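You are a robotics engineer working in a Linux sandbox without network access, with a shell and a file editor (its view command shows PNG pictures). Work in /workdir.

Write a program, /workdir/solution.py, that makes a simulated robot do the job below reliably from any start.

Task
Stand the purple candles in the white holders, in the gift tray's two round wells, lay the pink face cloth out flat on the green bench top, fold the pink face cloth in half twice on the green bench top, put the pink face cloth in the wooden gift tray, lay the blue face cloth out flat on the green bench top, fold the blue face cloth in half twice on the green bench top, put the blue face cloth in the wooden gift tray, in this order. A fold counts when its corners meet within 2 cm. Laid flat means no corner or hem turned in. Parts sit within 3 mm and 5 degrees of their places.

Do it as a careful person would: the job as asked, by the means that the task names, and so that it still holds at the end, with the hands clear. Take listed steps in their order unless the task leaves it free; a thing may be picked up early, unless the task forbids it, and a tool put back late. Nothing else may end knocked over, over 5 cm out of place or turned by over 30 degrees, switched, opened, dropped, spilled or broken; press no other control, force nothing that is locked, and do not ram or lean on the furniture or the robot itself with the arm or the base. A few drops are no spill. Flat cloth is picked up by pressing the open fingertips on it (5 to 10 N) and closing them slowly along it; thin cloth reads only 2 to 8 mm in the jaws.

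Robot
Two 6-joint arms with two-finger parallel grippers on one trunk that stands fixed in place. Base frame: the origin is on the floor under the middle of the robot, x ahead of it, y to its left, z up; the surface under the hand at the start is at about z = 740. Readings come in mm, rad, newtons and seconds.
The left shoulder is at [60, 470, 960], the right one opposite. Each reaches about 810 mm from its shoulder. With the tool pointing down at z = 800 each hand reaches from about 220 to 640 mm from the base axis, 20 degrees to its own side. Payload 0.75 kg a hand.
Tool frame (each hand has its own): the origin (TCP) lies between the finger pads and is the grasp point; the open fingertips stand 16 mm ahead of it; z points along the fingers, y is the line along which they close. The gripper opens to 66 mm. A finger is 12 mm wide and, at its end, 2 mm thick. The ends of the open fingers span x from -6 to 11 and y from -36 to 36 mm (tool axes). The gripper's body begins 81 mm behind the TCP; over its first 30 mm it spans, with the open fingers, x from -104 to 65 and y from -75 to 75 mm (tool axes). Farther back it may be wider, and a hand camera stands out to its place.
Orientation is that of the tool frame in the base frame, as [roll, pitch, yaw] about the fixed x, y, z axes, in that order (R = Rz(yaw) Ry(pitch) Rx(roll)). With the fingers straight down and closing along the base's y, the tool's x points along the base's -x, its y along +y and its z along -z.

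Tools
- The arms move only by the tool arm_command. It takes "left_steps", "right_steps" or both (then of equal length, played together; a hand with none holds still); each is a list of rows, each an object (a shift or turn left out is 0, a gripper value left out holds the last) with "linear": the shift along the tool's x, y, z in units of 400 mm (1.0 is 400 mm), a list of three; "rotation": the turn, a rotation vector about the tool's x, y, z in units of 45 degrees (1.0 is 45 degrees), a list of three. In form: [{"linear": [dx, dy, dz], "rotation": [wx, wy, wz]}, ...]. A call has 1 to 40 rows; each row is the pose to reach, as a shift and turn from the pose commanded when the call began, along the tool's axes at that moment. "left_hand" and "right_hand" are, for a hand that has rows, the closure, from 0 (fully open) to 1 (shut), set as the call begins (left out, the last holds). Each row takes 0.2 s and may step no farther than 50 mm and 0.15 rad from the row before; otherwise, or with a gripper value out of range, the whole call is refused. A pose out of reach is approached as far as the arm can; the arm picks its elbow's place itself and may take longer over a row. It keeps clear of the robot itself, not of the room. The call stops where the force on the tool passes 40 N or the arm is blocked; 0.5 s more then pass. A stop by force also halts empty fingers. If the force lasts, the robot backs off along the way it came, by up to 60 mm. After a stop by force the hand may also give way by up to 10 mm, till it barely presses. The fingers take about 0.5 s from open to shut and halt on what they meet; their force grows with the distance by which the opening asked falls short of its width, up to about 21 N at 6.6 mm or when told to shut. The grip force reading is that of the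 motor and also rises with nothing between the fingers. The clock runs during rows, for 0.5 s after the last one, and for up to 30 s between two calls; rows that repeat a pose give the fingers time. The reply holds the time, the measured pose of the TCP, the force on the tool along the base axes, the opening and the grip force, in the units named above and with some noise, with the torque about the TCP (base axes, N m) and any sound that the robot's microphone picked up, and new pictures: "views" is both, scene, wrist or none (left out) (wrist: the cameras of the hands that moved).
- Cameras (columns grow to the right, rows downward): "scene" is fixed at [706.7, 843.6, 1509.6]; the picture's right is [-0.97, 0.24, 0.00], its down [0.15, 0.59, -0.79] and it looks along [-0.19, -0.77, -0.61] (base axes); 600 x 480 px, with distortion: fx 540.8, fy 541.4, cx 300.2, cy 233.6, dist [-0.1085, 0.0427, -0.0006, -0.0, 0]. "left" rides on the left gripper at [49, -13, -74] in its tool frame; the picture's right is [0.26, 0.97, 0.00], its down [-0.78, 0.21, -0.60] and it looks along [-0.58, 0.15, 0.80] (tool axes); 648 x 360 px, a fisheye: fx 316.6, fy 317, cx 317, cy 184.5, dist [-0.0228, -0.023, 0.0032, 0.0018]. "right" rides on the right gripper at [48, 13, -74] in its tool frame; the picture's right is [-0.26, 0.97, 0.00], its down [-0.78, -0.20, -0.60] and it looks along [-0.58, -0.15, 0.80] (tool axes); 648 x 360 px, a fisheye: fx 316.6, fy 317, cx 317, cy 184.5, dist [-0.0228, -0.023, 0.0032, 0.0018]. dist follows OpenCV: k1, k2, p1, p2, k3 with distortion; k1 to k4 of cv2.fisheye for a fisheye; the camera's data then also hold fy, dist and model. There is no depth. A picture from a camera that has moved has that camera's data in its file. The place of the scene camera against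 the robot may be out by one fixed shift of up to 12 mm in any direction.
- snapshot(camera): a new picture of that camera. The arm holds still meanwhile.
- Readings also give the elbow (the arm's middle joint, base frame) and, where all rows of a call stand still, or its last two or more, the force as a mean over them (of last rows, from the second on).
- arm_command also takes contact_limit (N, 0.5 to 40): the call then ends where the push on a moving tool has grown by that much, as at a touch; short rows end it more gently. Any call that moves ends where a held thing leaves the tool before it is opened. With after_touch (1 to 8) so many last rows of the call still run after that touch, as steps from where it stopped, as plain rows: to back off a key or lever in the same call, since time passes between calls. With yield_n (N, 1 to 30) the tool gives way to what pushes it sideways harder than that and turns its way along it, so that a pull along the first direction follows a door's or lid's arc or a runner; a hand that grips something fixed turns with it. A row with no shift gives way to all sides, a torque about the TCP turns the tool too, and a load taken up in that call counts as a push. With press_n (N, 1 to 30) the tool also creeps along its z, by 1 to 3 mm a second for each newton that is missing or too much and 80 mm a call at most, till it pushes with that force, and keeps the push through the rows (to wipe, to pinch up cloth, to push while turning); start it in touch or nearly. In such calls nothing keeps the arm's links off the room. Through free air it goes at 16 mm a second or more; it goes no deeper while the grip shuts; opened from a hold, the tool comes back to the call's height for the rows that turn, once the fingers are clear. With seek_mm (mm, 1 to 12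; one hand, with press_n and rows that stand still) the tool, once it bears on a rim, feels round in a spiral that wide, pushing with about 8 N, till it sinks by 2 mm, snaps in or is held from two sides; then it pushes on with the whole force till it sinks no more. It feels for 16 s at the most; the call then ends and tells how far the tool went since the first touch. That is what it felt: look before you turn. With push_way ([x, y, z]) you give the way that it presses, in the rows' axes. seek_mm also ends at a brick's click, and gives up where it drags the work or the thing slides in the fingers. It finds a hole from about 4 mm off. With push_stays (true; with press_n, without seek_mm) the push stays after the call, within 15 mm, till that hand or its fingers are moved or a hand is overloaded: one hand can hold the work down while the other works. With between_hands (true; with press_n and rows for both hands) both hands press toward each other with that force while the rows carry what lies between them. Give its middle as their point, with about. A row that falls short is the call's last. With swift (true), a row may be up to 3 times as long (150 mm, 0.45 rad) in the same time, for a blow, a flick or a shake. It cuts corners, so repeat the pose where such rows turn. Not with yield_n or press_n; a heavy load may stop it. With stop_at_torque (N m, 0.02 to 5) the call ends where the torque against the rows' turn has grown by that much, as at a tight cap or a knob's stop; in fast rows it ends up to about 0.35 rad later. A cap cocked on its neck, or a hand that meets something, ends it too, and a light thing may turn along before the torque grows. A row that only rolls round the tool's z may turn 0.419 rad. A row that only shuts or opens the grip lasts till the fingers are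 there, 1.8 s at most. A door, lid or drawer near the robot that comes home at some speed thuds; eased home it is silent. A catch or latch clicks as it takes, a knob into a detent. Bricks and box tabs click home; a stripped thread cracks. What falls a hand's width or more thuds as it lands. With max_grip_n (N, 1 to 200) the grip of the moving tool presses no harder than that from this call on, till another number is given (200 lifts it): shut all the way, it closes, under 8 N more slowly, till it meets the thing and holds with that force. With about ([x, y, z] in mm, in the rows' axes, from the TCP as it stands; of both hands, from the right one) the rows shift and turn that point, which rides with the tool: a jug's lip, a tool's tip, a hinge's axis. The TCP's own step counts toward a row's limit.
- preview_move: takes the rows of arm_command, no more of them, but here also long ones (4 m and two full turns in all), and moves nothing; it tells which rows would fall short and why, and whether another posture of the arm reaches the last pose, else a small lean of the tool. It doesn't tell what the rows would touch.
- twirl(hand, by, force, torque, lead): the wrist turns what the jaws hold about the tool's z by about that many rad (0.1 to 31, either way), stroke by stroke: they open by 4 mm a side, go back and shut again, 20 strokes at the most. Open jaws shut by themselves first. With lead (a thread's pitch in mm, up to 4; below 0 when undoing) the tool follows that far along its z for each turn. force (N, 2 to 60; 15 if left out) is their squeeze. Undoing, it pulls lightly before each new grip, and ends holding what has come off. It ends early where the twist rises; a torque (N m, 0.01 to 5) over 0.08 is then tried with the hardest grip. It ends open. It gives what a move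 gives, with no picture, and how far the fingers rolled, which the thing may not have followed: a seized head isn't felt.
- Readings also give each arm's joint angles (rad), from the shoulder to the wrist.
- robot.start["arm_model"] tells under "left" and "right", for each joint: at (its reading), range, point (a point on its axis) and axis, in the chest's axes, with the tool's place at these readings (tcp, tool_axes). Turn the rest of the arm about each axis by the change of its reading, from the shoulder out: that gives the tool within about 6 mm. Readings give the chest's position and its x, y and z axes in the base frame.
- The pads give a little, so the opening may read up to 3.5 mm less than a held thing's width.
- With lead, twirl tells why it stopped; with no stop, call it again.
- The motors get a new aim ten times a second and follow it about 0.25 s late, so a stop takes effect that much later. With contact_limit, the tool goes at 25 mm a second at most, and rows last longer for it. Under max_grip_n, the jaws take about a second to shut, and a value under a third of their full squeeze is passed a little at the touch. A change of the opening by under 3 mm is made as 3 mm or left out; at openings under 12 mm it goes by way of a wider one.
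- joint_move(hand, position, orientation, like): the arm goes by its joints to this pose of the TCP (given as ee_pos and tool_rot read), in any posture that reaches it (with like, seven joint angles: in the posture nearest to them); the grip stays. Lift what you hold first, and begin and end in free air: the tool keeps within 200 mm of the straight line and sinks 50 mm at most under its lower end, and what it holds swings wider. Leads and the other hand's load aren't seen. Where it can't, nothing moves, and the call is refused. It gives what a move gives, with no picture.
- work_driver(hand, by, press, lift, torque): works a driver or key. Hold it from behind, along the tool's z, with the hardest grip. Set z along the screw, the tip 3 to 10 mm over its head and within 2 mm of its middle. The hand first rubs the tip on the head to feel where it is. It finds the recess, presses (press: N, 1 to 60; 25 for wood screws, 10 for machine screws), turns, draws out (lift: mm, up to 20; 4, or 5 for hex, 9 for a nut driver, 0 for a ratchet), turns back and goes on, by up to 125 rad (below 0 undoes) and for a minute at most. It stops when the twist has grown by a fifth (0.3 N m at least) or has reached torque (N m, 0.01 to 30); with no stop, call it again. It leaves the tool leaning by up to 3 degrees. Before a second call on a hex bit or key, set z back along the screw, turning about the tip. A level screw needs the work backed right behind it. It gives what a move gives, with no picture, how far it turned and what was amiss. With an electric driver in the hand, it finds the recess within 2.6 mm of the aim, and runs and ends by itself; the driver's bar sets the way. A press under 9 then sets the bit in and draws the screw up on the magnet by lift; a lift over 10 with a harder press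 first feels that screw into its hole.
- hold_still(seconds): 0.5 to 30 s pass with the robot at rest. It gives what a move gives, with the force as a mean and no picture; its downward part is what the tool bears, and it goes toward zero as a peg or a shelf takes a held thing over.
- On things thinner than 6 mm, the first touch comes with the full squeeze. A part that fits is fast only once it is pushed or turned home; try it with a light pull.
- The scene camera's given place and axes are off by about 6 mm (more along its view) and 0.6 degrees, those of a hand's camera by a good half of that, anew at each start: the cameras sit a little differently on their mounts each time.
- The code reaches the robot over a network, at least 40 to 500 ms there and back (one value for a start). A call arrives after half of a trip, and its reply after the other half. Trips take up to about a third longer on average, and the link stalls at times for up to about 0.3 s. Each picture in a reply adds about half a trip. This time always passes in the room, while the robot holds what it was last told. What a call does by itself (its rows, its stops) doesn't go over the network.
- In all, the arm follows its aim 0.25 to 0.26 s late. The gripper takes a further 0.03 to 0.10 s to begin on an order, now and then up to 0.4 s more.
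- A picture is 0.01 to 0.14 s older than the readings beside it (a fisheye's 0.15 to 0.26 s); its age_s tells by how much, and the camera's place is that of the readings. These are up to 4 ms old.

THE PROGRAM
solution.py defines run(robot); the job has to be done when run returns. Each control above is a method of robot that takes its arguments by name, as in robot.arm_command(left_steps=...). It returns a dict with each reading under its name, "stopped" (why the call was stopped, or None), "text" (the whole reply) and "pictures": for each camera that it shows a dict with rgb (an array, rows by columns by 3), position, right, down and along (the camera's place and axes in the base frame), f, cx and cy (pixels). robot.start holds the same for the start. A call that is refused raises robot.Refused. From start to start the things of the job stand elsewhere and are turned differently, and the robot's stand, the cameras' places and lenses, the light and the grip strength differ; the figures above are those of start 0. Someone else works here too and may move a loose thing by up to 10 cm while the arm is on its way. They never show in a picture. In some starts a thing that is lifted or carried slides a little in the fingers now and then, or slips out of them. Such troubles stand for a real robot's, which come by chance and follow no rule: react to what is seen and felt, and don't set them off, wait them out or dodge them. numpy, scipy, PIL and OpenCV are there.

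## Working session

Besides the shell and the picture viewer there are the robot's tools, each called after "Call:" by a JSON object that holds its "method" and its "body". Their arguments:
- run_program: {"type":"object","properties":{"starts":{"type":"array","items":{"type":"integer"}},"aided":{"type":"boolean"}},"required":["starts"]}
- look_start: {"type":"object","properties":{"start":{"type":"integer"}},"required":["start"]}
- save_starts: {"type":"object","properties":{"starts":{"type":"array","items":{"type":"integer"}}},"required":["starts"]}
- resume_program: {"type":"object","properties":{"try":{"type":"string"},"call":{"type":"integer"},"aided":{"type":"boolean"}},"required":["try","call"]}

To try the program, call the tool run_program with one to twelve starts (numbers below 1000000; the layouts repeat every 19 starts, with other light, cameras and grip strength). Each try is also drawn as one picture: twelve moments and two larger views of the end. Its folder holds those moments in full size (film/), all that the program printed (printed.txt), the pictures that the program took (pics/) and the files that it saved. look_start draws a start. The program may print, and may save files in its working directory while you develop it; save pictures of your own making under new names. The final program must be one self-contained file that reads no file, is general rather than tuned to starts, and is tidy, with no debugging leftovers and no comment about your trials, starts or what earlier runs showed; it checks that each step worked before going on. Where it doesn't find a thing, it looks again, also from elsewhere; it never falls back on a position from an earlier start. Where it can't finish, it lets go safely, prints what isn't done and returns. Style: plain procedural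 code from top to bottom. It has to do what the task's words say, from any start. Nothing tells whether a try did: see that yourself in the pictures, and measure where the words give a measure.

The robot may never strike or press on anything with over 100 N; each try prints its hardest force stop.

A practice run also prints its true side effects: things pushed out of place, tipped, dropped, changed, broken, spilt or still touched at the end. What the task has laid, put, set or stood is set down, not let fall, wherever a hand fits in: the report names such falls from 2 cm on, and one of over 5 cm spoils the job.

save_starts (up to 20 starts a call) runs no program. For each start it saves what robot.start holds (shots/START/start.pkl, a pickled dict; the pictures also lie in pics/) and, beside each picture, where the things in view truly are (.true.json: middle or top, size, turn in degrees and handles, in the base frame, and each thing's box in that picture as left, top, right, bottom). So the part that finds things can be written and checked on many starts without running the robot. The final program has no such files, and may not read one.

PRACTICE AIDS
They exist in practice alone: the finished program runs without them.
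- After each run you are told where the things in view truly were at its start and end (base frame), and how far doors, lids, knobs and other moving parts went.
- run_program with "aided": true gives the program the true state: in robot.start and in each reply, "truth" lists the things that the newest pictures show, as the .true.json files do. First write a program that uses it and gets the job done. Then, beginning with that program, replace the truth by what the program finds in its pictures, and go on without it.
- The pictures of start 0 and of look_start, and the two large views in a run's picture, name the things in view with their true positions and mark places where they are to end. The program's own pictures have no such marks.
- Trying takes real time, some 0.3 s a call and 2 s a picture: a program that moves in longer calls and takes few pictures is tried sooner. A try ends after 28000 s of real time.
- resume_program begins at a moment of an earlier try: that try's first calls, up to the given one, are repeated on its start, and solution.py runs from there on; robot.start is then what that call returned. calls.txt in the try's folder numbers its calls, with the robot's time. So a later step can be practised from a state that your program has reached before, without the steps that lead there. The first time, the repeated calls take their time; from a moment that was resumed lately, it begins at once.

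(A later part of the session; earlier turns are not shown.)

Call:
{"method": "run_program", "body": {"starts": [2000,2001,2002,2003,2004,2005,2006,2007,2008,2009,2010,2011]}}

```text
start 2000: the program ran to its end; ended at 2118 s after 787 calls; force stops 2, the hardest at 44 N; side effects: none; picture: runs/044_start2000/film.png
truly, at the start (base frame, mm): white votive holder middle [306.0, 31.0, 764.0], turned 41.0 degrees; purple votive candle middle [371.0, 124.0, 774.0], turned -75.0 degrees; white votive holder middle [413.0, -148.0, 764.0], turned 163.0 degrees; purple votive candle middle [307.0, 127.0, 774.0], turned 167.0 degrees; pink face cloth middle [385.0, 288.0, 757.0], its own corners [[363.0, 370.0, 743.0], [357.0, 247.0, 742.0], [399.0, 262.0, 782.0], [455.0, 393.0, 743.0]], 43% lying open; green bench top top [599.0, -5.0, 740.0], turned -90.0 degrees; wooden gift tray top [526.0, -290.0, 745.0], turned -90.0 degrees; blue face cloth middle [623.0, 292.0, 767.0], its own corners [[606.0, 364.0, 745.0], [620.0, 266.0, 744.0], [599.0, 188.0, 743.0], [684.0, 288.0, 747.0]], 20% lying open; wooden gift tray middle [494.0, -290.0, 757.0], turned -90.0 degrees
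truly, at the end (base frame, mm): white votive holder middle [330.0, -249.0, 769.0], turned -23.0 degrees; purple votive candle middle [331.0, -332.0, 785.0], turned -146.0 degrees; white votive holder middle [331.0, -332.0, 769.0], turned 105.0 degrees; purple votive candle middle [330.0, -249.0, 785.0], turned 96.0 degrees; pink face cloth middle [597.0, -289.0, 758.0], its own corners [[533.0, -347.0, 758.0], [545.0, -356.0, 753.0], [542.0, -343.0, 748.0], [539.0, -347.0, 765.0]], 27% lying open; green bench top top [599.0, -5.0, 740.0], turned -90.0 degrees; wooden gift tray top [526.0, -290.0, 745.0], turned -90.0 degrees; blue face cloth middle [450.0, -282.0, 760.0], its own corners [[393.0, -349.0, 761.0], [395.0, -346.0, 766.0], [400.0, -341.0, 748.0], [403.0, -350.0, 752.0]], 25% lying open; lantern knob middle [359.0, 490.0, 754.0], turned 90.0 degrees; wooden gift tray middle [494.0, -290.0, 757.0], turned -90.0 degrees; cream pillar candle middle [359.0, 565.0, 778.0], turned -90.0 degrees
Done: standing the candles in their holders in the wells.
Corners look 16 mm apart after one fold.
Corners look 9 mm apart after one fold.
Corners look 22 mm apart after two folds; doing it over.
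Corners look 14 mm apart after one fold.
Corners look 14 mm apart after one fold.
Corners look 19 mm apart after two folds; doing it over.
Corners look 9 mm apart after one fold.
Corners look 18 mm apart after one fold.
Corners look 31 mm apart after two folds; doing it over.
Corners look 11 mm apart after one fold.
Corners look 12 mm apart after one fold.
Corners look 30 mm apart after two folds; doing it over.
Corners look 9 mm apart after one fold.
Corners look 16 mm apart after one fold.
Corners look 31 mm apart after two folds; doing it over.
Corners look 29 mm apart after one fold; doing it over.
Corners look 19 mm apart after one fold.
Corners look 7 mm apart after one fold.
Corners look 13 mm apart after two folds.
Corners look 17 mm apart in the tray.
Done: flattening, folding and packing the pink face cloth.
Corners look 22 mm apart after one fold; doing it over.
Corners look 16 mm apart after one fold.
Corners look 6 mm apart after one fold.
Corners look 9 mm apart after two folds.
Corners look 4 mm apart in the tray.
Done: flattening, folding and packing the blue face cloth.
The gift tray is packed.

start 2001: the program ran to its end; ended at 2676 s after 1022 calls; force stops 1, the hardest at 40 N; side effects: none; picture: runs/044_start2001/film.png
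truly, at the start (base frame, mm): white votive holder middle [437.0, -86.0, 764.0], turned 133.0 degrees; purple votive candle middle [475.0, 43.0, 774.0], turned -122.0 degrees; white votive holder middle [300.0, -119.0, 764.0], turned -122.0 degrees; purple votive candle middle [409.0, -4.0, 774.0], turned -14.0 degrees; pink face cloth middle [402.0, 279.0, 756.0], its own corners [[417.0, 354.0, 743.0], [367.0, 256.0, 742.0], [465.0, 254.0, 749.0], [499.0, 381.0, 743.0]], 43% lying open; green bench top top [599.0, -5.0, 740.0], turned -90.0 degrees; wooden gift tray top [526.0, -290.0, 745.0], turned -90.0 degrees; blue face cloth middle [629.0, 264.0, 766.0], its own corners [[597.0, 332.0, 743.0], [643.0, 240.0, 744.0], [656.0, 153.0, 746.0], [682.0, 261.0, 794.0]], 21% lying open; wooden gift tray middle [494.0, -290.0, 757.0], turned -90.0 degrees; lantern knob middle [359.0, 490.0, 754.0], turned 90.0 degrees; cream pillar candle middle [359.0, 565.0, 778.0], turned -90.0 degrees
truly, at the end (base frame, mm): white votive holder middle [330.0, -332.0, 769.0], turned 87.0 degrees; purple votive candle middle [330.0, -249.0, 785.0], turned -172.0 degrees; white votive holder middle [330.0, -249.0, 769.0], turned -172.0 degrees; purple votive candle middle [330.0, -332.0, 785.0], turned -69.0 degrees; pink face cloth middle [599.0, -296.0, 757.0], its own corners [[543.0, -361.0, 748.0], [545.0, -366.0, 754.0], [549.0, -367.0, 759.0], [543.0, -353.0, 765.0]], 26% lying open; green bench top top [599.0, -5.0, 740.0], turned -90.0 degrees; wooden gift tray top [526.0, -290.0, 745.0], turned -90.0 degrees; blue face cloth middle [452.0, -288.0, 758.0], its own corners [[400.0, -349.0, 767.0], [396.0, -341.0, 749.0], [392.0, -350.0, 755.0], [403.0, -359.0, 759.0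]], 27% lying open; lantern knob middle [359.0, 490.0, 754.0], turned 90.0 degrees; wooden gift tray middle [494.0, -290.0, 757.0], turned -90.0 degrees; cream pillar candle middle [359.0, 565.0, 778.0], turned -90.0 degrees
Done: standing the candles in their holders in the wells.
Corners look 15 mm apart after one fold.
Corners look 3 mm apart after one fold.
Corners look 20 mm apart after two folds; doing it over.
Corners look 28 mm apart after one fold; doing it over.
Corners look 11 mm apart after one fold.
Corners look 16 mm apart after one fold.
Corners look 27 mm apart after two folds; doing it over.
Corners look 8 mm apart after one fold.
Corners look 7 mm apart after one fold.
Corners look 21 mm apart after two folds; doing it over.
Corners look 12 mm apart after one fold.
Corners look 9 mm apart after one fold.
Corners look 11 mm apart after two folds.
Corners look 15 mm apart in the tray.
Done: flattening, folding and packing the pink face cloth.
Corners look 27 mm apart after one fold; doing it over.
Corners look 6 mm apart after one fold.
Corners look 14 mm apart after one fold.
Corners look 32 mm apart after two folds; doing it over.
Corners look 10 mm apart after one fold.
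Corners look 10 mm apart after one fold.
Corners look 29 mm apart after two folds; doing it over.
Corners look 12 mm apart after one fold.
Corners look 11 mm apart after one fold.
Corners look 25 mm apart after two folds; doing it over.
Corners look 11 mm apart after one fold.
Corners look 18 mm apart after one fold.
Corners look 25 mm apart after two folds; doing it over.
Corners look 8 mm apart after one fold.
Corners look 4 mm apart after one fold.
Corners look 19 mm apart after two folds.
Corners look 17 mm apart in the tray.
Done: flattening, folding and packing the blue face cloth.
The gift tray is packed.

start 2002: the program ran to its end; ended at 2186 s after 893 calls; force stops 1, the hardest at 40 N; side effects: none; picture: runs/044_start2002/film.png
truly, at the start (base frame, mm): white votive holder middle [493.0, -34.0, 764.0], turned -106.0 degrees; purple votive candle middle [366.0, 35.0, 774.0], turned 170.0 degrees; white votive holder middle [429.0, -115.0, 764.0], turned 17.0 degrees; purple votive candle middle [355.0, -38.0, 774.0], turned -47.0 degrees; pink face cloth middle [356.0, 275.0, 758.0], its own corners [[360.0, 367.0, 743.0], [318.0, 262.0, 746.0], [381.0, 261.0, 773.0], [443.0, 375.0, 743.0]], 41% lying open; green bench top top [599.0, -5.0, 740.0], turned -90.0 degrees; wooden gift tray top [526.0, -290.0, 745.0], turned -90.0 degrees; blue face cloth middle [557.0, 210.0, 760.0], its own corners [[585.0, 278.0, 744.0], [563.0, 182.0, 744.0], [497.0, 119.0, 743.0], [487.0, 204.0, 760.0]], 29% lying open; wooden gift tray middle [494.0, -290.0, 757.0], turned -90.0 degrees; lantern knob middle [359.0, 490.0, 754.0], turned 90.0 degrees
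truly, at the end (base frame, mm): white votive holder middle [328.0, -248.0, 769.0], turned -158.0 degrees; purple votive candle middle [328.0, -248.0, 785.0], turned 97.0 degrees; white votive holder middle [329.0, -333.0, 769.0], turned -32.0 degrees; purple votive candle middle [329.0, -332.0, 785.0], turned -105.0 degrees; pink face cloth middle [599.0, -284.0, 757.0], its own corners [[538.0, -351.0, 761.0], [534.0, -337.0, 765.0], [550.0, -344.0, 748.0], [544.0, -351.0, 753.0]], 27% lying open; green bench top top [599.0, -5.0, 740.0], turned -90.0 degrees; wooden gift tray top [526.0, -290.0, 745.0], turned -90.0 degrees; blue face cloth middle [450.0, -282.0, 757.0], its own corners [[393.0, -350.0, 754.0], [399.0, -350.0, 761.0], [394.0, -337.0, 769.0], [394.0, -345.0, 748.0]], 26% lying open; lantern knob middle [359.0, 490.0, 754.0], turned 90.0 degrees; wooden gift tray middle [494.0, -290.0, 757.0], turned -90.0 degrees; cream pillar candle middle [359.0, 565.0, 778.0], turned -90.0 degrees
Done: standing the candles in their holders in the wells.
Corners look 21 mm apart after one fold; doing it over.
Corners look 6 mm apart after one fold.
Corners look 15 mm apart after one fold.
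Corners look 21 mm apart after two folds; doing it over.
Corners look 14 mm apart after one fold.
Corners look 18 mm apart after one fold.
Corners look 26 mm apart after two folds; doing it over.
Corners look 25 mm apart after one fold; doing it over.
Corners look 27 mm apart after one fold; doing it over.
Corners look 21 mm apart after one fold; doing it over.
Corners look 10 mm apart after one fold.
Corners look 16 mm apart after one fold.
Corners look 15 mm apart after two folds.
Corners look 19 mm apart in the tray.
Done: flattening, folding and packing the pink face cloth.
Corners look 5 mm apart after one fold.
Corners look 15 mm apart after one fold.
Corners look 21 mm apart after two folds; doing it over.
Corners look 4 mm apart after one fold.
Corners look 22 mm apart after one fold; doing it over.
Corners look 22 mm apart after one fold; doing it over.
Corners look 16 mm apart after one fold.
Corners look 6 mm apart after one fold.
Corners look 23 mm apart after two folds; doing it over.
Corners look 8 mm apart after one fold.
Corners look 8 mm apart after one fold.
Corners look 15 mm apart after two folds.
Corners look 15 mm apart in the tray.
Done: flattening, folding and packing the blue face cloth.
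The gift tray is packed.

start 2003: the program ran to its end; ended at 1009 s after 385 calls; force stops 2, the hardest at 40 N; side effects: none; picture: runs/044_start2003/film.png
truly, at the start (base frame, mm): white votive holder middle [508.0, 120.0, 764.0], turned 3.0 degrees; purple votive candle middle [339.0, -38.0, 774.0], turned 49.0 degrees; white votive holder middle [412.0, 111.0, 764.0], turned 64.0 degrees; purple votive candle middle [297.0, 133.0, 774.0], turned -159.0 degrees; pink face cloth middle [376.0, 382.0, 756.0], its own corners [[361.0, 460.0, 743.0], [344.0, 351.0, 743.0], [393.0, 390.0, 750.0], [450.0, 504.0, 743.0]], 44% lying open; green bench top top [599.0, 95.0, 740.0], turned -90.0 degrees; wooden gift tray top [526.0, -190.0, 745.0], turned -90.0 degrees; blue face cloth middle [640.0, 322.0, 763.0], its own corners [[616.0, 389.0, 743.0], [658.0, 297.0, 742.0], [671.0, 209.0, 747.0], [691.0, 339.0, 778.0]], 25% lying open; lantern knob middle [359.0, 590.0, 754.0], turned 90.0 degrees; cream pillar candle middle [359.0, 665.0, 778.0], turned -90.0 degrees; wooden gift tray middle [494.0, -190.0, 757.0], turned -90.0 degrees; lantern roof middle [519.0, 655.0, 776.0], turned -90.0 degrees
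truly, at the end (base frame, mm): white votive holder middle [330.0, -233.0, 769.0], turned -78.0 degrees; purple votive candle middle [331.0, -234.0, 785.0], turned -11.0 degrees; white votive holder middle [328.0, -150.0, 769.0], turned -15.0 degrees; purple votive candle middle [329.0, -150.0, 785.0], turned 121.0 degrees; pink face cloth middle [590.0, -183.0, 758.0], its own corners [[538.0, -244.0, 756.0], [535.0, -246.0, 750.0], [533.0, -229.0, 769.0], [528.0, -242.0, 763.0]], 26% lying open; green bench top top [599.0, 95.0, 740.0], turned -90.0 degrees; wooden gift tray top [526.0, -190.0, 745.0], turned -90.0 degrees; blue face cloth middle [449.0, -190.0, 758.0], its own corners [[398.0, -250.0, 748.0], [394.0, -256.0, 752.0], [388.0, -254.0, 758.0], [392.0, -250.0, 766.0]], 26% lying open; wooden gift tray middle [494.0, -190.0, 757.0], turned -90.0 degrees
Done: standing the candles in their holders in the wells.
Corners look 23 mm apart after one fold; doing it over.
Corners look 20 mm apart after one fold.
Corners look 9 mm apart after one fold.
Corners look 15 mm apart after two folds.
Corners look 17 mm apart in the tray.
Done: flattening, folding and packing the pink face cloth.
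Corners look 11 mm apart after one fold.
Corners look 6 mm apart after one fold.
Corners look 9 mm apart after two folds.
Corners look 4 mm apart in the tray.
Done: flattening, folding and packing the blue face cloth.
The gift tray is packed.

start 2004: the program ran to its end; ended at 2533 s after 1033 calls; force stops 2, the hardest at 61 N; side effects: none; picture: runs/044_start2004/film.png
truly, at the start (base frame, mm): white votive holder middle [455.0, 72.0, 764.0], turned -135.0 degrees; purple votive candle middle [401.0, 185.0, 774.0], turned 7.0 degrees; white votive holder middle [320.0, -53.0, 764.0], turned 85.0 degrees; purple votive candle middle [331.0, 159.0, 774.0], turned -97.0 degrees; pink face cloth middle [344.0, 350.0, 757.0], its own corners [[336.0, 443.0, 743.0], [309.0, 329.0, 743.0], [357.0, 350.0, 753.0], [433.0, 457.0, 743.0]], 41% lying open; green bench top top [599.0, 95.0, 740.0], turned -90.0 degrees; wooden gift tray top [526.0, -190.0, 745.0], turned -90.0 degrees; blue face cloth middle [536.0, 380.0, 767.0], its own corners [[522.0, 455.0, 743.0], [535.0, 355.0, 744.0], [508.0, 274.0, 743.0], [596.0, 365.0, 771.0]], 21% lying open; wooden gift tray middle [494.0, -190.0, 757.0], turned -90.0 degrees; lantern knob middle [359.0, 590.0, 754.0], turned 90.0 degrees
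truly, at the end (base frame, mm): white votive holder middle [330.0, -149.0, 769.0], turned 167.0 degrees; purple votive candle middle [330.0, -232.0, 785.0], turned -89.0 degrees; white votive holder middle [331.0, -232.0, 769.0], turned 15.0 degrees; purple votive candle middle [331.0, -149.0, 785.0], turned -176.0 degrees; pink face cloth middle [594.0, -188.0, 757.0], its own corners [[535.0, -253.0, 754.0], [540.0, -256.0, 761.0], [540.0, -245.0, 771.0], [537.0, -245.0, 748.0]], 27% lying open; green bench top top [599.0, 95.0, 740.0], turned -90.0 degrees; wooden gift tray top [526.0, -191.0, 745.0], turned -90.0 degrees; blue face cloth middle [449.0, -188.0, 757.0], its own corners [[397.0, -245.0, 749.0], [392.0, -252.0, 752.0], [394.0, -255.0, 759.0], [392.0, -244.0, 767.0]], 27% lying open; wooden gift tray middle [494.0, -191.0, 757.0], turned -90.0 degrees
Done: standing the candles in their holders in the wells.
Corners look 15 mm apart after one fold.
Corners look 5 mm apart after one fold.
Corners look 17 mm apart after two folds.
Corners look 12 mm apart in the tray.
Done: flattening, folding and packing the pink face cloth.
Corners look 9 mm apart after one fold.
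Corners look 11 mm apart after one fold.
Corners look 28 mm apart after two folds; doing it over.
Corners look 21 mm apart after one fold; doing it over.
Corners look 14 mm apart after one fold.
Corners look 17 mm apart after one fold.
Corners look 19 mm apart after two folds; doing it over.
Corners look 12 mm apart after one fold.
Corners look 9 mm apart after one fold.
Corners look 12 mm apart after two folds.
Corners look 20 mm apart in the tray; doing it over.
Corners look 21 mm apart after one fold; doing it over.
Corners look 17 mm apart after one fold.
Corners look 11 mm apart after one fold.
Corners look 28 mm apart after two folds; doing it over.
Corners look 26 mm apart after one fold; doing it over.
Corners look 15 mm apart after one fold.
Corners look 10 mm apart after one fold.
Corners look 23 mm apart after two folds; doing it over.
Corners look 9 mm apart after one fold.
Corners look 10 mm apart after one fold.
Corners look 15 mm apart after two folds.
Corners look 10 mm apart in the tray.
Done: flattening, folding and packing the blue face cloth.
The gift tray is packed.

start 2005: the program ran to its end; ended at 2931 s after 1146 calls; force stops 3, the hardest at 40 N; side effects: none; picture: runs/044_start2005/film.png
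truly, at the start (base frame, mm): white votive holder middle [519.0, 174.0, 764.0], turned -175.0 degrees; purple votive candle middle [508.0, 54.0, 774.0], turned 124.0 degrees; white votive holder middle [326.0, -73.0, 764.0], turned 160.0 degrees; purple votive candle middle [313.0, 164.0, 774.0], turned -113.0 degrees; pink face cloth middle [397.0, 334.0, 757.0], its own corners [[397.0, 430.0, 743.0], [354.0, 312.0, 743.0], [409.0, 326.0, 773.0], [492.0, 419.0, 743.0]], 40% lying open; green bench top top [599.0, 45.0, 740.0], turned -90.0 degrees; wooden gift tray top [526.0, -240.0, 745.0], turned -90.0 degrees; blue face cloth middle [597.0, 275.0, 766.0], its own corners [[602.0, 346.0, 743.0], [591.0, 242.0, 743.0], [563.0, 161.0, 743.0], [652.0, 270.0, 761.0]], 22% lying open; lantern knob middle [359.0, 540.0, 754.0], turned 90.0 degrees; wooden gift tray middle [494.0, -240.0, 757.0], turned -90.0 degrees; cream pillar candle middle [359.0, 615.0, 778.0], turned -90.0 degrees
truly, at the end (base frame, mm): white votive holder middle [331.0, -196.0, 769.0], turned 58.0 degrees; purple votive candle middle [332.0, -196.0, 785.0], turned 75.0 degrees; white votive holder middle [330.0, -279.0, 769.0], turned 103.0 degrees; purple votive candle middle [331.0, -279.0, 785.0], turned 172.0 degrees; pink face cloth middle [593.0, -236.0, 758.0], its own corners [[539.0, -298.0, 767.0], [539.0, -294.0, 748.0], [539.0, -296.0, 753.0], [541.0, -309.0, 754.0]], 26% lying open; green bench top top [599.0, 45.0, 740.0], turned -90.0 degrees; wooden gift tray top [527.0, -240.0, 745.0], turned -90.0 degrees; blue face cloth middle [451.0, -250.0, 757.0], its own corners [[386.0, -304.0, 767.0], [390.0, -316.0, 754.0], [403.0, -315.0, 754.0], [395.0, -316.0, 748.0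]], 27% lying open; wooden gift tray middle [495.0, -239.0, 757.0], turned -90.0 degrees; lantern knob middle [359.0, 540.0, 754.0], turned 90.0 degrees
Done: standing the candles in their holders in the wells.
Corners look 21 mm apart after one fold; doing it over.
Corners look 20 mm apart after one fold; doing it over.
Corners look 10 mm apart after one fold.
Corners look 6 mm apart after one fold.
Corners look 22 mm apart after two folds; doing it over.
Corners look 11 mm apart after one fold.
Corners look 10 mm apart after one fold.
Corners look 17 mm apart after two folds.
Corners look 43 mm apart in the tray; doing it over.
Corners look 11 mm apart after one fold.
Corners look 10 mm apart after one fold.
Corners look 15 mm apart after two folds.
Corners look 13 mm apart in the tray.
Done: flattening, folding and packing the pink face cloth.
Corners look 34 mm apart after one fold; doing it over.
Corners look 13 mm apart after one fold.
Corners look 28 mm apart after one fold; doing it over.
Corners look 6 mm apart after one fold.
Corners look 6 mm apart after one fold.
Corners look 23 mm apart after two folds; doing it over.
Corners look 19 mm apart after one fold.
Corners look 8 mm apart after one fold.
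Corners look 20 mm apart after two folds; doing it over.
Corners look 5 mm apart after one fold.
Corners look 14 mm apart after one fold.
Corners look 34 mm apart after two folds; doing it over.
Corners look 10 mm apart after one fold.
Corners look 13 mm apart after one fold.
Corners look 21 mm apart after two folds; doing it over.
Corners look 9 mm apart after one fold.
Corners look 18 mm apart after one fold.
Corners look 22 mm apart after two folds; doing it over.
Corners look 10 mm apart after one fold.
Corners look 14 mm apart after one fold.
Corners look 17 mm apart after two folds.
Corners look 15 mm apart in the tray.
Done: flattening, folding and packing the blue face cloth.
The gift tray is packed.

start 2006: the program ran to its end; ended at 2230 s after 930 calls; force stops 4, the hardest at 59 N; side effects: none; picture: runs/044_start2006/film.png
truly, at the start (base frame, mm): white votive holder middle [467.0, -49.0, 764.0], turned -85.0 degrees; purple votive candle middle [482.0, 82.0, 774.0], turned -168.0 degrees; white votive holder middle [308.0, -56.0, 764.0], turned -35.0 degrees; purple votive candle middle [412.0, 71.0, 774.0], turned 10.0 degrees; pink face cloth middle [408.0, 233.0, 758.0], its own corners [[385.0, 330.0, 743.0], [373.0, 209.0, 743.0], [422.0, 239.0, 769.0], [481.0, 349.0, 743.0]], 41% lying open; green bench top top [599.0, -5.0, 740.0], turned -90.0 degrees; wooden gift tray top [526.0, -290.0, 745.0], turned -90.0 degrees; blue face cloth middle [641.0, 277.0, 769.0], its own corners [[608.0, 341.0, 744.0], [646.0, 252.0, 744.0], [648.0, 171.0, 743.0], [691.0, 298.0, 765.0]], 20% lying open; wooden gift tray middle [494.0, -290.0, 757.0], turned -90.0 degrees; lantern knob middle [359.0, 490.0, 754.0], turned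 90.0 degrees; cream pillar candle middle [359.0, 565.0, 778.0], turned -90.0 degrees
truly, at the end (base frame, mm): white votive holder middle [329.0, -247.0, 769.0], turned -129.0 degrees; purple votive candle middle [330.0, -331.0, 785.0], turned 126.0 degrees; white votive holder middle [330.0, -331.0, 769.0], turned -80.0 degrees; purple votive candle middle [330.0, -248.0, 785.0], turned -55.0 degrees; pink face cloth middle [594.0, -282.0, 758.0], its own corners [[537.0, -350.0, 758.0], [533.0, -343.0, 752.0], [540.0, -336.0, 748.0], [533.0, -341.0, 767.0]], 26% lying open; green bench top top [599.0, -5.0, 740.0], turned -90.0 degrees; wooden gift tray top [526.0, -290.0, 745.0], turned -90.0 degrees; blue face cloth middle [453.0, -292.0, 758.0], its own corners [[398.0, -357.0, 748.0], [392.0, -346.0, 769.0], [402.0, -360.0, 761.0], [395.0, -358.0, 758.0]], 26% lying open; lantern knob middle [359.0, 490.0, 754.0], turned 90.0 degrees; wooden gift tray middle [494.0, -290.0, 757.0], turned -90.0 degrees
Done: standing the candles in their holders in the wells.
Corners look 22 mm apart after one fold; doing it over.
Corners look 22 mm apart after one fold; doing it over.
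Corners look 17 mm apart after one fold.
Corners look 11 mm apart after one fold.
Corners look 12 mm apart after two folds.
Corners look 19 mm apart in the tray; doing it over.
Corners look 21 mm apart after one fold; doing it over.
Corners look 10 mm apart after one fold.
Corners look 6 mm apart after one fold.
Corners look 24 mm apart after two folds; doing it over.
Corners look 8 mm apart after one fold.
Corners look 9 mm apart after one fold.
Corners look 12 mm apart after two folds.
Corners look 13 mm apart in the tray.
Done: flattening, folding and packing the pink face cloth.
Corners look 30 mm apart after one fold; doing it over.
Corners look 21 mm apart after one fold; doing it over.
Corners look 32 mm apart after one fold; doing it over.
Corners look 12 mm apart after one fold.
Corners look 12 mm apart after one fold.
Corners look 13 mm apart after two folds.
Corners look 15 mm apart in the tray.
Done: flattening, folding and packing the blue face cloth.
The gift tray is packed.

start 2007: the program ran to its end; ended at 1392 s after 565 calls; force stops 2, the hardest at 40 N; side effects: none; picture: runs/044_start2007/film.png
truly, at the start (base frame, mm): white votive holder middle [300.0, -34.0, 764.0], turned 62.0 degrees; purple votive candle middle [393.0, -145.0, 774.0], turned 133.0 degrees; white votive holder middle [524.0, -158.0, 764.0], turned -60.0 degrees; purple votive candle middle [424.0, -11.0, 774.0], turned -58.0 degrees; pink face cloth middle [387.0, 244.0, 755.0], its own corners [[368.0, 318.0, 743.0], [358.0, 207.0, 743.0], [418.0, 258.0, 750.0], [443.0, 375.0, 743.0]], 44% lying open; green bench top top [599.0, -55.0, 740.0], turned -90.0 degrees; wooden gift tray top [526.0, -340.0, 745.0], turned -90.0 degrees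; blue face cloth middle [614.0, 178.0, 764.0], its own corners [[624.0, 246.0, 743.0], [615.0, 145.0, 743.0], [576.0, 66.0, 747.0], [670.0, 175.0, 765.0]], 24% lying open; wooden gift tray middle [494.0, -340.0, 757.0], turned -90.0 degrees
truly, at the end (base frame, mm): white votive holder middle [329.0, -299.0, 769.0], turned -1.0 degrees; purple votive candle middle [329.0, -382.0, 785.0], turned 88.0 degrees; white votive holder middle [329.0, -382.0, 769.0], turned -95.0 degrees; purple votive candle middle [329.0, -299.0, 785.0], turned -110.0 degrees; pink face cloth middle [594.0, -342.0, 758.0], its own corners [[536.0, -397.0, 748.0], [533.0, -399.0, 769.0], [537.0, -412.0, 758.0], [532.0, -400.0, 753.0]], 26% lying open; green bench top top [599.0, -55.0, 740.0], turned -90.0 degrees; wooden gift tray top [525.0, -343.0, 745.0], turned -91.0 degrees; blue face cloth middle [450.0, -342.0, 757.0], its own corners [[398.0, -399.0, 748.0], [385.0, -394.0, 767.0], [390.0, -408.0, 760.0], [390.0, -407.0, 753.0]], 26% lying open; lantern knob middle [359.0, 440.0, 754.0], turned 90.0 degrees; cream pillar candle middle [359.0, 515.0, 778.0], turned -90.0 degrees; wooden gift tray middle [493.0, -342.0, 757.0], turned -91.0 degrees
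Done: standing the candles in their holders in the wells.
Corners look 12 mm apart after one fold.
Corners look 20 mm apart after one fold.
Corners look 17 mm apart after two folds.
Corners look 19 mm apart after one fold.
Corners look 12 mm apart after one fold.
Corners look 22 mm apart after two folds; doing it over.
Corners look 32 mm apart after one fold; doing it over.
Corners look 7 mm apart after one fold.
Corners look 7 mm apart after one fold.
Corners look 18 mm apart after two folds.
Corners look 16 mm apart in the tray.
Done: flattening, folding and packing the pink face cloth.
Corners look 8 mm apart after one fold.
Corners look 6 mm apart after one fold.
Corners look 13 mm apart after two folds.
Corners look 16 mm apart in the tray.
Done: flattening, folding and packing the blue face cloth.
The gift tray is packed.

start 2008: the program ran to its end; ended at 1532 s after 567 calls; force stops 0; side effects: none; picture: runs/044_start2008/film.png
truly, at the start (base frame, mm): white votive holder middle [372.0, -47.0, 764.0], turned 134.0 degrees; purple votive candle middle [284.0, 117.0, 774.0], turned 56.0 degrees; white votive holder middle [300.0, -143.0, 764.0], turned 2.0 degrees; purple votive candle middle [484.0, 147.0, 774.0], turned -111.0 degrees; pink face cloth middle [402.0, 294.0, 755.0], its own corners [[393.0, 386.0, 743.0], [358.0, 265.0, 743.0], [465.0, 160.0, 743.0], [492.0, 406.0, 743.0]], 53% lying open; green bench top top [599.0, -5.0, 740.0], turned -90.0 degrees; wooden gift tray top [526.0, -290.0, 745.0], turned -90.0 degrees; blue face cloth middle [622.0, 258.0, 767.0], its own corners [[622.0, 326.0, 743.0], [619.0, 224.0, 743.0], [587.0, 146.0, 743.0], [673.0, 263.0, 763.0]], 22% lying open; wooden gift tray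 middle [494.0, -290.0, 757.0], turned -90.0 degrees; lantern knob middle [359.0, 490.0, 754.0], turned 90.0 degrees; cream pillar candle middle [359.0, 565.0, 778.0], turned -90.0 degrees
truly, at the end (base frame, mm): white votive holder middle [332.0, -244.0, 769.0], turned 77.0 degrees; purple votive candle middle [332.0, -328.0, 785.0], turned -12.0 degrees; white votive holder middle [332.0, -329.0, 769.0], turned -53.0 degrees; purple votive candle middle [332.0, -244.0, 785.0], turned -177.0 degrees; pink face cloth middle [608.0, -284.0, 758.0], its own corners [[556.0, -351.0, 761.0], [552.0, -350.0, 756.0], [557.0, -345.0, 748.0], [551.0, -339.0, 766.0]], 26% lying open; green bench top top [599.0, -5.0, 740.0], turned -90.0 degrees; wooden gift tray top [528.0, -289.0, 745.0], turned -90.0 degrees; blue face cloth middle [468.0, -293.0, 759.0], its own corners [[411.0, -347.0, 772.0], [420.0, -356.0, 750.0], [407.0, -353.0, 753.0], [413.0, -359.0, 765.0]], 26% lying open; lantern knob middle [359.0, 490.0, 754.0], turned 90.0 degrees; wooden gift tray middle [496.0, -289.0, 757.0], turned -90.0 degrees; cream pillar candle middle [359.0, 565.0, 778.0], turned -90.0 degrees
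Done: standing the candles in their holders in the wells.
Corners look 10 mm apart after one fold.
Corners look 12 mm apart after one fold.
Corners look 20 mm apart after two folds; doing it over.
Corners look 26 mm apart after one fold; doing it over.
Corners look 17 mm apart after one fold.
Corners look 7 mm apart after one fold.
Corners look 27 mm apart after two folds; doing it over.
Corners look 14 mm apart after one fold.
Corners look 16 mm apart after one fold.
Corners look 15 mm apart after two folds.
Corners look 12 mm apart in the tray.
Done: flattening, folding and packing the pink face cloth.
Corners look 12 mm apart after one fold.
Corners look 10 mm apart after one fold.
Corners look 15 mm apart after two folds.
Corners look 14 mm apart in the tray.
Done: flattening, folding and packing the blue face cloth.
The gift tray is packed.

start 2009: the program ran to its end; ended at 868 s after 364 calls; force stops 0; side effects: none; picture: runs/044_start2009/film.png
truly, at the start (base frame, mm): white votive holder middle [387.0, 13.0, 764.0], turned -109.0 degrees; purple votive candle middle [273.0, 42.0, 774.0], turned 127.0 degrees; white votive holder middle [306.0, -143.0, 764.0], turned -8.0 degrees; purple votive candle middle [502.0, -29.0, 774.0], turned -165.0 degrees; pink face cloth middle [337.0, 317.0, 757.0], its own corners [[322.0, 412.0, 743.0], [300.0, 295.0, 743.0], [402.0, 295.0, 764.0], [419.0, 422.0, 736.0]], 43% lying open; green bench top top [599.0, -5.0, 740.0], turned -90.0 degrees; wooden gift tray top [526.0, -290.0, 745.0], turned -90.0 degrees; blue face cloth middle [642.0, 274.0, 768.0], its own corners [[654.0, 343.0, 743.0], [637.0, 246.0, 744.0], [591.0, 180.0, 743.0], [686.0, 267.0, 786.0]], 20% lying open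; lantern knob middle [359.0, 490.0, 754.0], turned 90.0 degrees; cream pillar candle middle [359.0, 565.0, 778.0], turned -90.0 degrees; wooden gift tray middle [494.0, -290.0, 757.0], turned -90.0 degrees; lantern roof middle [519.0, 555.0, 776.0], turned -90.0 degrees
truly, at the end (base frame, mm): white votive holder middle [329.0, -247.0, 769.0], turned -166.0 degrees; purple votive candle middle [331.0, -332.0, 785.0], turned 57.0 degrees; white votive holder middle [330.0, -332.0, 769.0], turned -61.0 degrees; purple votive candle middle [330.0, -247.0, 785.0], turned 150.0 degrees; pink face cloth middle [595.0, -287.0, 758.0], its own corners [[538.0, -354.0, 759.0], [539.0, -356.0, 752.0], [548.0, -346.0, 748.0], [537.0, -343.0, 765.0]], 25% lying open; green bench top top [599.0, -5.0, 740.0], turned -90.0 degrees; wooden gift tray top [526.0, -290.0, 745.0], turned -90.0 degrees; blue face cloth middle [453.0, -286.0, 758.0], its own corners [[396.0, -340.0, 748.0], [392.0, -347.0, 753.0], [393.0, -351.0, 760.0], [393.0, -340.0, 765.0]], 26% lying open; lantern knob middle [359.0, 490.0, 754.0], turned 90.0 degrees; wooden gift tray middle [494.0, -290.0, 757.0], turned -90.0 degrees; cream pillar candle middle [359.0, 565.0, 778.0], turned -90.0 degrees
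Done: standing the candles in their holders in the wells.
Corners look 14 mm apart after one fold.
Corners look 16 mm apart after one fold.
Corners look 23 mm apart after two folds; doing it over.
Corners look 16 mm apart after one fold.
Corners look 8 mm apart after one fold.
Corners look 11 mm apart after two folds.
Corners look 14 mm apart in the tray.
Done: flattening, folding and packing the pink face cloth.
Corners look 17 mm apart after one fold.
Corners look 8 mm apart after one fold.
Corners look 13 mm apart after two folds.
Corners look 10 mm apart in the tray.
Done: flattening, folding and packing the blue face cloth.
The gift tray is packed.

start 2010: the program ran to its end; ended at 2934 s after 978 calls; force stops 1, the hardest at 40 N; side effects: none; picture: runs/044_start2010/film.png
truly, at the start (base frame, mm): white votive holder middle [373.0, -147.0, 764.0], turned 155.0 degrees; purple votive candle middle [509.0, 150.0, 774.0], turned 75.0 degrees; white votive holder middle [447.0, 46.0, 764.0], turned -61.0 degrees; purple votive candle middle [398.0, -64.0, 774.0], turned 92.0 degrees; pink face cloth middle [421.0, 273.0, 757.0], its own corners [[420.0, 360.0, 743.0], [380.0, 249.0, 743.0], [433.0, 284.0, 757.0], [523.0, 329.0, 743.0]], 41% lying open; green bench top top [599.0, -5.0, 740.0], turned -90.0 degrees; wooden gift tray top [526.0, -290.0, 745.0], turned -90.0 degrees; blue face cloth middle [600.0, 259.0, 765.0], its own corners [[602.0, 328.0, 743.0], [609.0, 223.0, 743.0], [584.0, 147.0, 746.0], [646.0, 251.0, 789.0]], 25% lying open; wooden gift tray middle [494.0, -290.0, 757.0], turned -90.0 degrees; lantern knob middle [359.0, 490.0, 754.0], turned 90.0 degrees
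truly, at the end (base frame, mm): white votive holder middle [330.0, -332.0, 769.0], turned 98.0 degrees; purple votive candle middle [329.0, -249.0, 785.0], turned -49.0 degrees; white votive holder middle [329.0, -249.0, 769.0], turned -133.0 degrees; purple votive candle middle [331.0, -331.0, 785.0], turned 41.0 degrees; pink face cloth middle [591.0, -278.0, 759.0], its own corners [[534.0, -335.0, 769.0], [540.0, -336.0, 748.0], [535.0, -346.0, 753.0], [536.0, -347.0, 759.0]], 26% lying open; green bench top top [599.0, -5.0, 740.0], turned -90.0 degrees; wooden gift tray top [526.0, -290.0, 745.0], turned -90.0 degrees; blue face cloth middle [451.0, -299.0, 758.0], its own corners [[389.0, -352.0, 769.0], [388.0, -359.0, 755.0], [401.0, -362.0, 754.0], [395.0, -366.0, 748.0]], 26% lying open; lantern knob middle [359.0, 490.0, 754.0], turned 90.0 degrees; wooden gift tray middle [494.0, -290.0, 757.0], turned -90.0 degrees; cream pillar candle middle [359.0, 565.0, 778.0], turned -90.0 degrees
Done: standing the candles in their holders in the wells.
Corners look 10 mm apart after one fold.
Corners look 12 mm apart after one fold.
Corners look 16 mm apart after two folds.
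Corners look 20 mm apart in the tray; doing it over.
Corners look 7 mm apart after one fold.
Corners look 11 mm apart after one fold.
Corners look 24 mm apart after two folds; doing it over.
Corners look 18 mm apart after one fold.
Corners look 7 mm apart after one fold.
Corners look 22 mm apart after two folds; doing it over.
Corners look 28 mm apart after one fold; doing it over.
Corners look 25 mm apart after one fold; doing it over.
Corners look 10 mm apart after one fold.
Corners look 12 mm apart after one fold.
Corners look 14 mm apart after two folds.
Corners look 13 mm apart in the tray.
Done: flattening, folding and packing the pink face cloth.
Corners look 15 mm apart after one fold.
Corners look 12 mm apart after one fold.
Corners look 20 mm apart after two folds; doing it over.
Corners look 10 mm apart after one fold.
Corners look 14 mm apart after one fold.
Corners look 20 mm apart after two folds; doing it over.
Corners look 14 mm apart after one fold.
Corners look 10 mm apart after one fold.
Corners look 14 mm apart after two folds.
Corners look 17 mm apart in the tray.
Done: flattening, folding and packing the blue face cloth.
The gift tray is packed.

start 2011: the program ran to its end; ended at 1195 s after 468 calls; force stops 2, the hardest at 40 N; side effects: none; picture: runs/044_start2011/film.png
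truly, at the start (base frame, mm): white votive holder middle [338.0, 57.0, 764.0], turned 52.0 degrees; purple votive candle middle [510.0, 112.0, 774.0], turned -19.0 degrees; white votive holder middle [384.0, -31.0, 764.0], turned 87.0 degrees; purple votive candle middle [429.0, 201.0, 774.0], turned -79.0 degrees; pink face cloth middle [363.0, 393.0, 755.0], its own corners [[363.0, 477.0, 743.0], [320.0, 363.0, 743.0], [416.0, 256.0, 743.0], [463.0, 499.0, 743.0]], 54% lying open; green bench top top [599.0, 95.0, 740.0], turned -90.0 degrees; wooden gift tray top [526.0, -190.0, 745.0], turned -90.0 degrees; blue face cloth middle [582.0, 364.0, 768.0], its own corners [[601.0, 438.0, 745.0], [569.0, 343.0, 745.0], [511.0, 282.0, 743.0], [624.0, 326.0, 771.0]], 20% lying open; lantern knob middle [359.0, 590.0, 754.0], turned 90.0 degrees; wooden gift tray middle [494.0, -190.0, 757.0], turned -90.0 degrees; lantern roof middle [519.0, 655.0, 776.0], turned -90.0 degrees; cream pillar candle middle [359.0, 665.0, 778.0], turned -90.0 degrees
truly, at the end (base frame, mm): white votive holder middle [331.0, -148.0, 769.0], turned -13.0 degrees; purple votive candle middle [331.0, -149.0, 785.0], turned 168.0 degrees; white votive holder middle [330.0, -232.0, 769.0], turned 34.0 degrees; purple votive candle middle [331.0, -231.0, 785.0], turned -166.0 degrees; pink face cloth middle [598.0, -190.0, 757.0], its own corners [[543.0, -248.0, 755.0], [536.0, -249.0, 750.0], [540.0, -246.0, 770.0], [545.0, -261.0, 762.0]], 27% lying open; green bench top top [599.0, 95.0, 740.0], turned -90.0 degrees; wooden gift tray top [526.0, -190.0, 745.0], turned -90.0 degrees; blue face cloth middle [452.0, -189.0, 760.0], its own corners [[396.0, -246.0, 770.0], [396.0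, -255.0, 759.0], [398.0, -250.0, 753.0], [397.0, -245.0, 748.0]], 26% lying open; wooden gift tray middle [494.0, -190.0, 757.0], turned -90.0 degrees
Done: standing the candles in their holders in the wells.
Corners look 8 mm apart after one fold.
Corners look 20 mm apart after one fold.
Corners look 21 mm apart after two folds; doing it over.
Corners look 22 mm apart after one fold; doing it over.
Corners look 12 mm apart after one fold.
Corners look 13 mm apart after one fold.
Corners look 20 mm apart after two folds; doing it over.
Corners look 6 mm apart after one fold.
Corners look 13 mm apart after one fold.
Corners look 18 mm apart after two folds.
Corners look 17 mm apart in the tray.
Done: flattening, folding and packing the pink face cloth.
Corners look 18 mm apart after one fold.
Corners look 7 mm apart after one fold.
Corners look 14 mm apart after two folds.
Corners look 11 mm apart in the tray.
Done: flattening, folding and packing the blue face cloth.
The gift tray is packed.
```

```bash
cd /workdir; cat > dev/t112.py <<'E'
import numpy as np
E={
2000:([[533,-347,758],[545,-356,753],[542,-343,748],[539,-347,765]],[[393,-349,761],[395,-346,766],[400,-341,748],[403,-350,752]],[(330,-249),(331,-332)],[(330,-249),(331,-332)],(494,-290,0),(494,-290)),
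2001:([[543,-361,748],[545,-366,754],[549,-367,759],[543,-353,765]],[[400,-349,767],[396,-341,749],[392,-350,755],[403,-359,759]],[(330,-249),(330,-332)],[(330,-249),(330,-332)],(494,-290,0),(494,-290)),
2002:([[538,-351,761],[534,-337,765],[550,-344,748],[544,-351,753]],[[393,-350,754],[399,-350,761],[394,-337,769],[394,-345,748]],[(328,-248),(329,-333)],[(328,-248),(329,-332)],(494,-290,0),(494,-290)),
2003:([[538,-244,756],[535,-246,750],[533,-229,769],[528,-242,763]],[[398,-250,748],[394,-256,752],[388,-254,758],[392,-250,766]],[(328,-150),(330,-233)],[(329,-150),(331,-234)],(494,-190,0),(494,-190)),
2004:([[535,-253,754],[540,-256,761],[540,-245,771],[537,-245,748]],[[397,-245,749],[392,-252,752],[394,-255,759],[392,-244,767]],[(330,-149),(331,-232)],[(331,-149),(330,-232)],(494,-191,0),(494,-190)),
2005:([[539,-298,767],[539,-294,748],[539,-296,753],[541,-309,754]],[[386,-304,767],[390,-316,754],[403,-315,754],[395,-316,748]],[(331,-196),(330,-279)],[(332,-196),(331,-279)],(495,-239,0),(494,-240)),
2006:([[537,-350,758],[533,-343,752],[540,-336,748],[533,-341,767]],[[398,-357,748],[392,-346,769],[402,-360,761],[395,-358,758]],[(329,-247),(330,-331)],[(330,-248),(330,-331)],(494,-290,0),(494,-290)),
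2007:([[536,-397,748],[533,-399,769],[537,-412,758],[532,-400,753]],[[398,-399,748],[385,-394,767],[390,-408,760],[390,-407,753]],[(329,-299),(329,-382)],[(329,-299),(329,-382)],(493,-342,-1),(494,-340)),
2008:([[556,-351,761],[552,-350,756],[557,-345,748],[551,-339,766]],[[411,-347,772],[420,-356,750],[407,-353,753],[413,-359,765]],[(332,-244),(332,-329)],[(332,-244),(332,-328)],(496,-289,0),(494,-290)),
2009:([[538,-354,759],[539,-356,752],[548,-346,748],[537,-343,765]],[[396,-340,748],[392,-347,753],[393,-351,760],[393,-340,765]],[(329,-247),(330,-332)],[(330,-247),(331,-332)],(494,-290,0),(494,-290)),
2010:([[534,-335,769],[540,-336,748],[535,-346,753],[536,-347,759]],[[389,-352,769],[388,-359,755],[401,-362,754],[395,-366,748]],[(329,-249),(330,-332)],[(329,-249),(331,-331)],(494,-290,0),(494,-290)),
2011:([[543,-248,755],[536,-249,750],[540,-246,770],[545,-261,762]],[[396,-246,770],[396,-255,759],[398,-250,753],[397,-245,748]],[(331,-148),(330,-232)],[(331,-149),(331,-231)],(494,-190,0),(494,-190))}
for s,(p,b,H,C,T,T0) in E.items():
    sp=[np.linalg.norm(np.array(c)[:,None,:2]-np.array(c)[:,:2],axis=2).max() for c in (p,b)]
    s3=[np.linalg.norm(np.array(c)[:,None]-np.array(c),axis=2).max() for c in (p,b)]
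    a=np.radians(T[2]); R=np.array([[np.cos(a),-np.sin(a)],[np.sin(a),np.cos(a)]]); W=np.array([[-165.2,41.6],[-165.2,-41.6]])@R.T+T[:2]
    print(s,'corners xy %.1f %.1f'%tuple(sp),'3d %.0f %.0f'%tuple(s3),'holder off',np.linalg.norm(H-W,axis=1).round(1),'candle off holder',np.linalg.norm(np.subtract(C,H),axis=1).round(1),'tray moved %.1f'%np.linalg.norm(np.subtract(T[:2],T0)))
E
python3 dev/t112.py; ls runs/044_start2005; cat runs/044_start2004/calls.txt | grep -v "s arm_command$" | head; cmp solution.py src_044/solution_tidy.txt && echo same
python3 - <<'E'
import cv2,numpy as np
ims=[]
for s in range(2000,2012):
    im=cv2.imread(f'/workdir/runs/044_start{s}/film.png'); 
    import glob
    f=sorted(glob.glob(f'/workdir/runs/044_start{s}/pics/*_scene.png'),key=lambda x:int(x.split('/')[-1].split('_')[0]))[-1]
    a=cv2.imread(f)
    hsv=cv2.cvtColor(a,cv2.COLOR_BGR2HSV); m=(hsv[...,0]>100)&(hsv[...,0]<116)&(hsv[...,1]>110)&(hsv[...,2]>110); m[300:]=0
    y,x=[int(np.median(v)) for v in np.nonzero(m)]
    c=a[max(0,y-60):max(0,y-60)+120,max(0,x-130):max(0,x-130)+230]; c=cv2.resize(c,(520,272),interpolation=cv2.INTER_CUBIC); cv2.putText(c,str(s),(5,20),0,0.6,(0,255,255),2); ims.append(c)
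cv2.imwrite('/workdir/view/a.png',np.vstack([np.hstack(ims[k:k+3]) for k in range(0,12,3)]))
E
```

```text
2000 corners xy 15.0 10.6 3d 18 19 holder off [1.3 2.2] candle off holder [0. 0.] tray moved 0.0
2001 corners xy 15.2 19.3 3d 19 22 holder off [1.3 1.3] candle off holder [0. 0.] tray moved 0.0
2002 corners xy 17.5 13.9 3d 24 22 holder off [0.9 1.4] candle off holder [0. 1.] tray moved 0.0
2003 corners xy 17.1 10.8 3d 26 19 holder off [1.8 1.8] candle off holder [1.  1.4] tray moved 0.0
2004 corners xy 11.4 11.2 3d 23 19 holder off [1.3 2.3] candle off holder [1. 1.] tray moved 1.0
2005 corners xy 15.1 20.2 3d 19 24 holder off [1.8 1.6] candle off holder [1. 1.] tray moved 1.4
2006 corners xy 14.3 17.2 3d 21 24 holder off [1.4 1.3] candle off holder [1.4 0. ] tray moved 0.0
2007 corners xy 15.0 14.9 3d 21 24 holder off [1.5 2.3] candle off holder [0. 0.] tray moved 2.2
2008 corners xy 13.0 13.3 3d 20 25 holder off [3.6 2. ] candle off holder [0. 1.] tray moved 2.2
2009 corners xy 13.5 11.4 3d 20 17 holder off [1.4 1.3] candle off holder [1. 1.] tray moved 0.0
2010 corners xy 12.2 15.6 3d 22 26 holder off [0.6 1.3] candle off holder [0.  1.4] tray moved 0.0
2011 corners xy 15.8 10.0 3d 21 22 holder off [2.2 1.3] candle off holder [1.  1.4] tray moved 0.0
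calls.txt
film
film.png
pics
printed.txt
solution.py
1 1.1 s hold_still
215 434.8 s snapshot
609 1436.3 s snapshot
1017 2490.6 s snapshot
same
```

View /workdir/view/a.png

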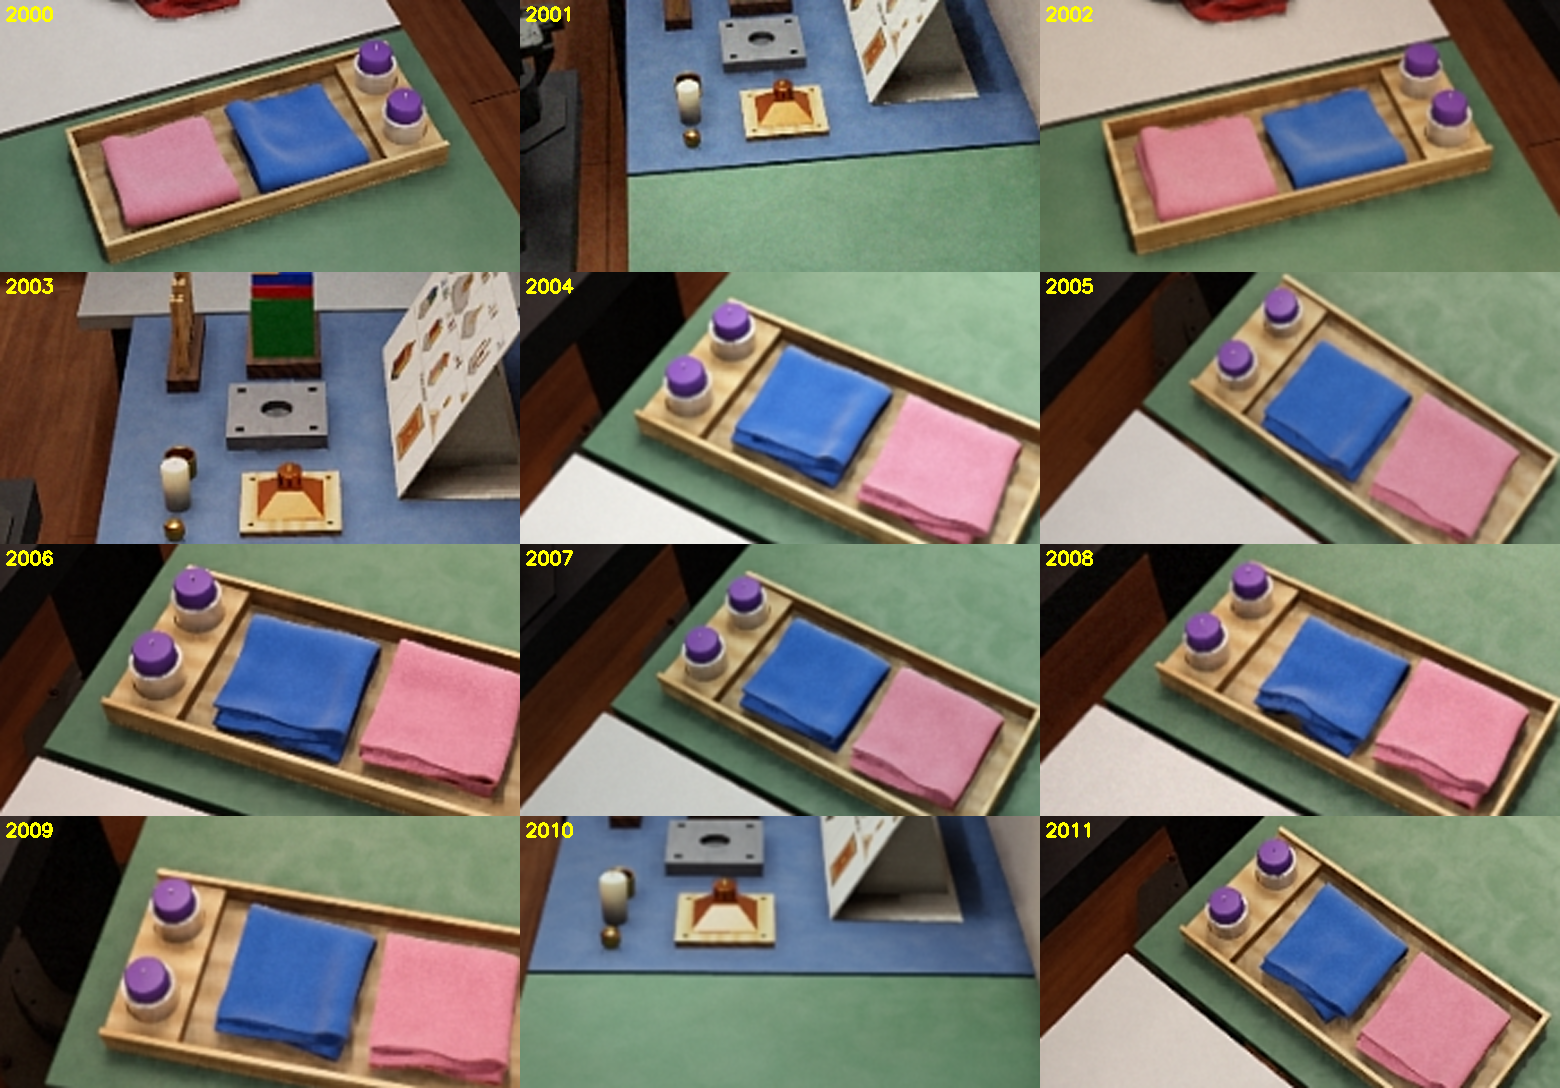

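```bash
cd /workdir; grep -h -i "stop\|force\|left the" runs/044_start20*/calls.txt | head; python3 - <<'E'
import cv2,numpy as np,glob
ims=[]
def pics(s,cam='scene'): return sorted(glob.glob(f'/workdir/runs/044_start{s}/pics/*_{cam}.png'),key=lambda x:int(x.split('/')[-1].split('_')[0]))
for s in (2001,2003,2010):
    a=cv2.imread(pics(s)[-1]); hsv=cv2.cvtColor(a,cv2.COLOR_BGR2HSV); m=(hsv[...,0]>155)&(hsv[...,0]<176)&(hsv[...,1]>50)&(hsv[...,2]>150)
    y,x=[int(np.median(v)) for v in np.nonzero(m)]
    c=a[max(0,y-85):max(0,y-85)+160,max(0,x-190):max(0,x-190)+300]; c=cv2.resize(c,(520,277),interpolation=cv2.INTER_CUBIC); cv2.putText(c,str(s),(5,20),0,0.6,(0,255,255),2); ims.append(c)
top=np.hstack(ims)
P=pics(2007); print(len(P)); ims=[]
for f in P[6:30]:
    a=cv2.resize(cv2.imread(f),(260,208),interpolation=cv2.INTER_AREA); cv2.putText(a,f.split('/')[-1][:4],(5,20),0,0.6,(0,255,255),2); ims.append(a)
cv2.imwrite('/workdir/view/a.png',np.vstack([top]+[np.hstack(ims[k:k+6]) for k in range(0,24,6)]))
E
```

```text
60
```

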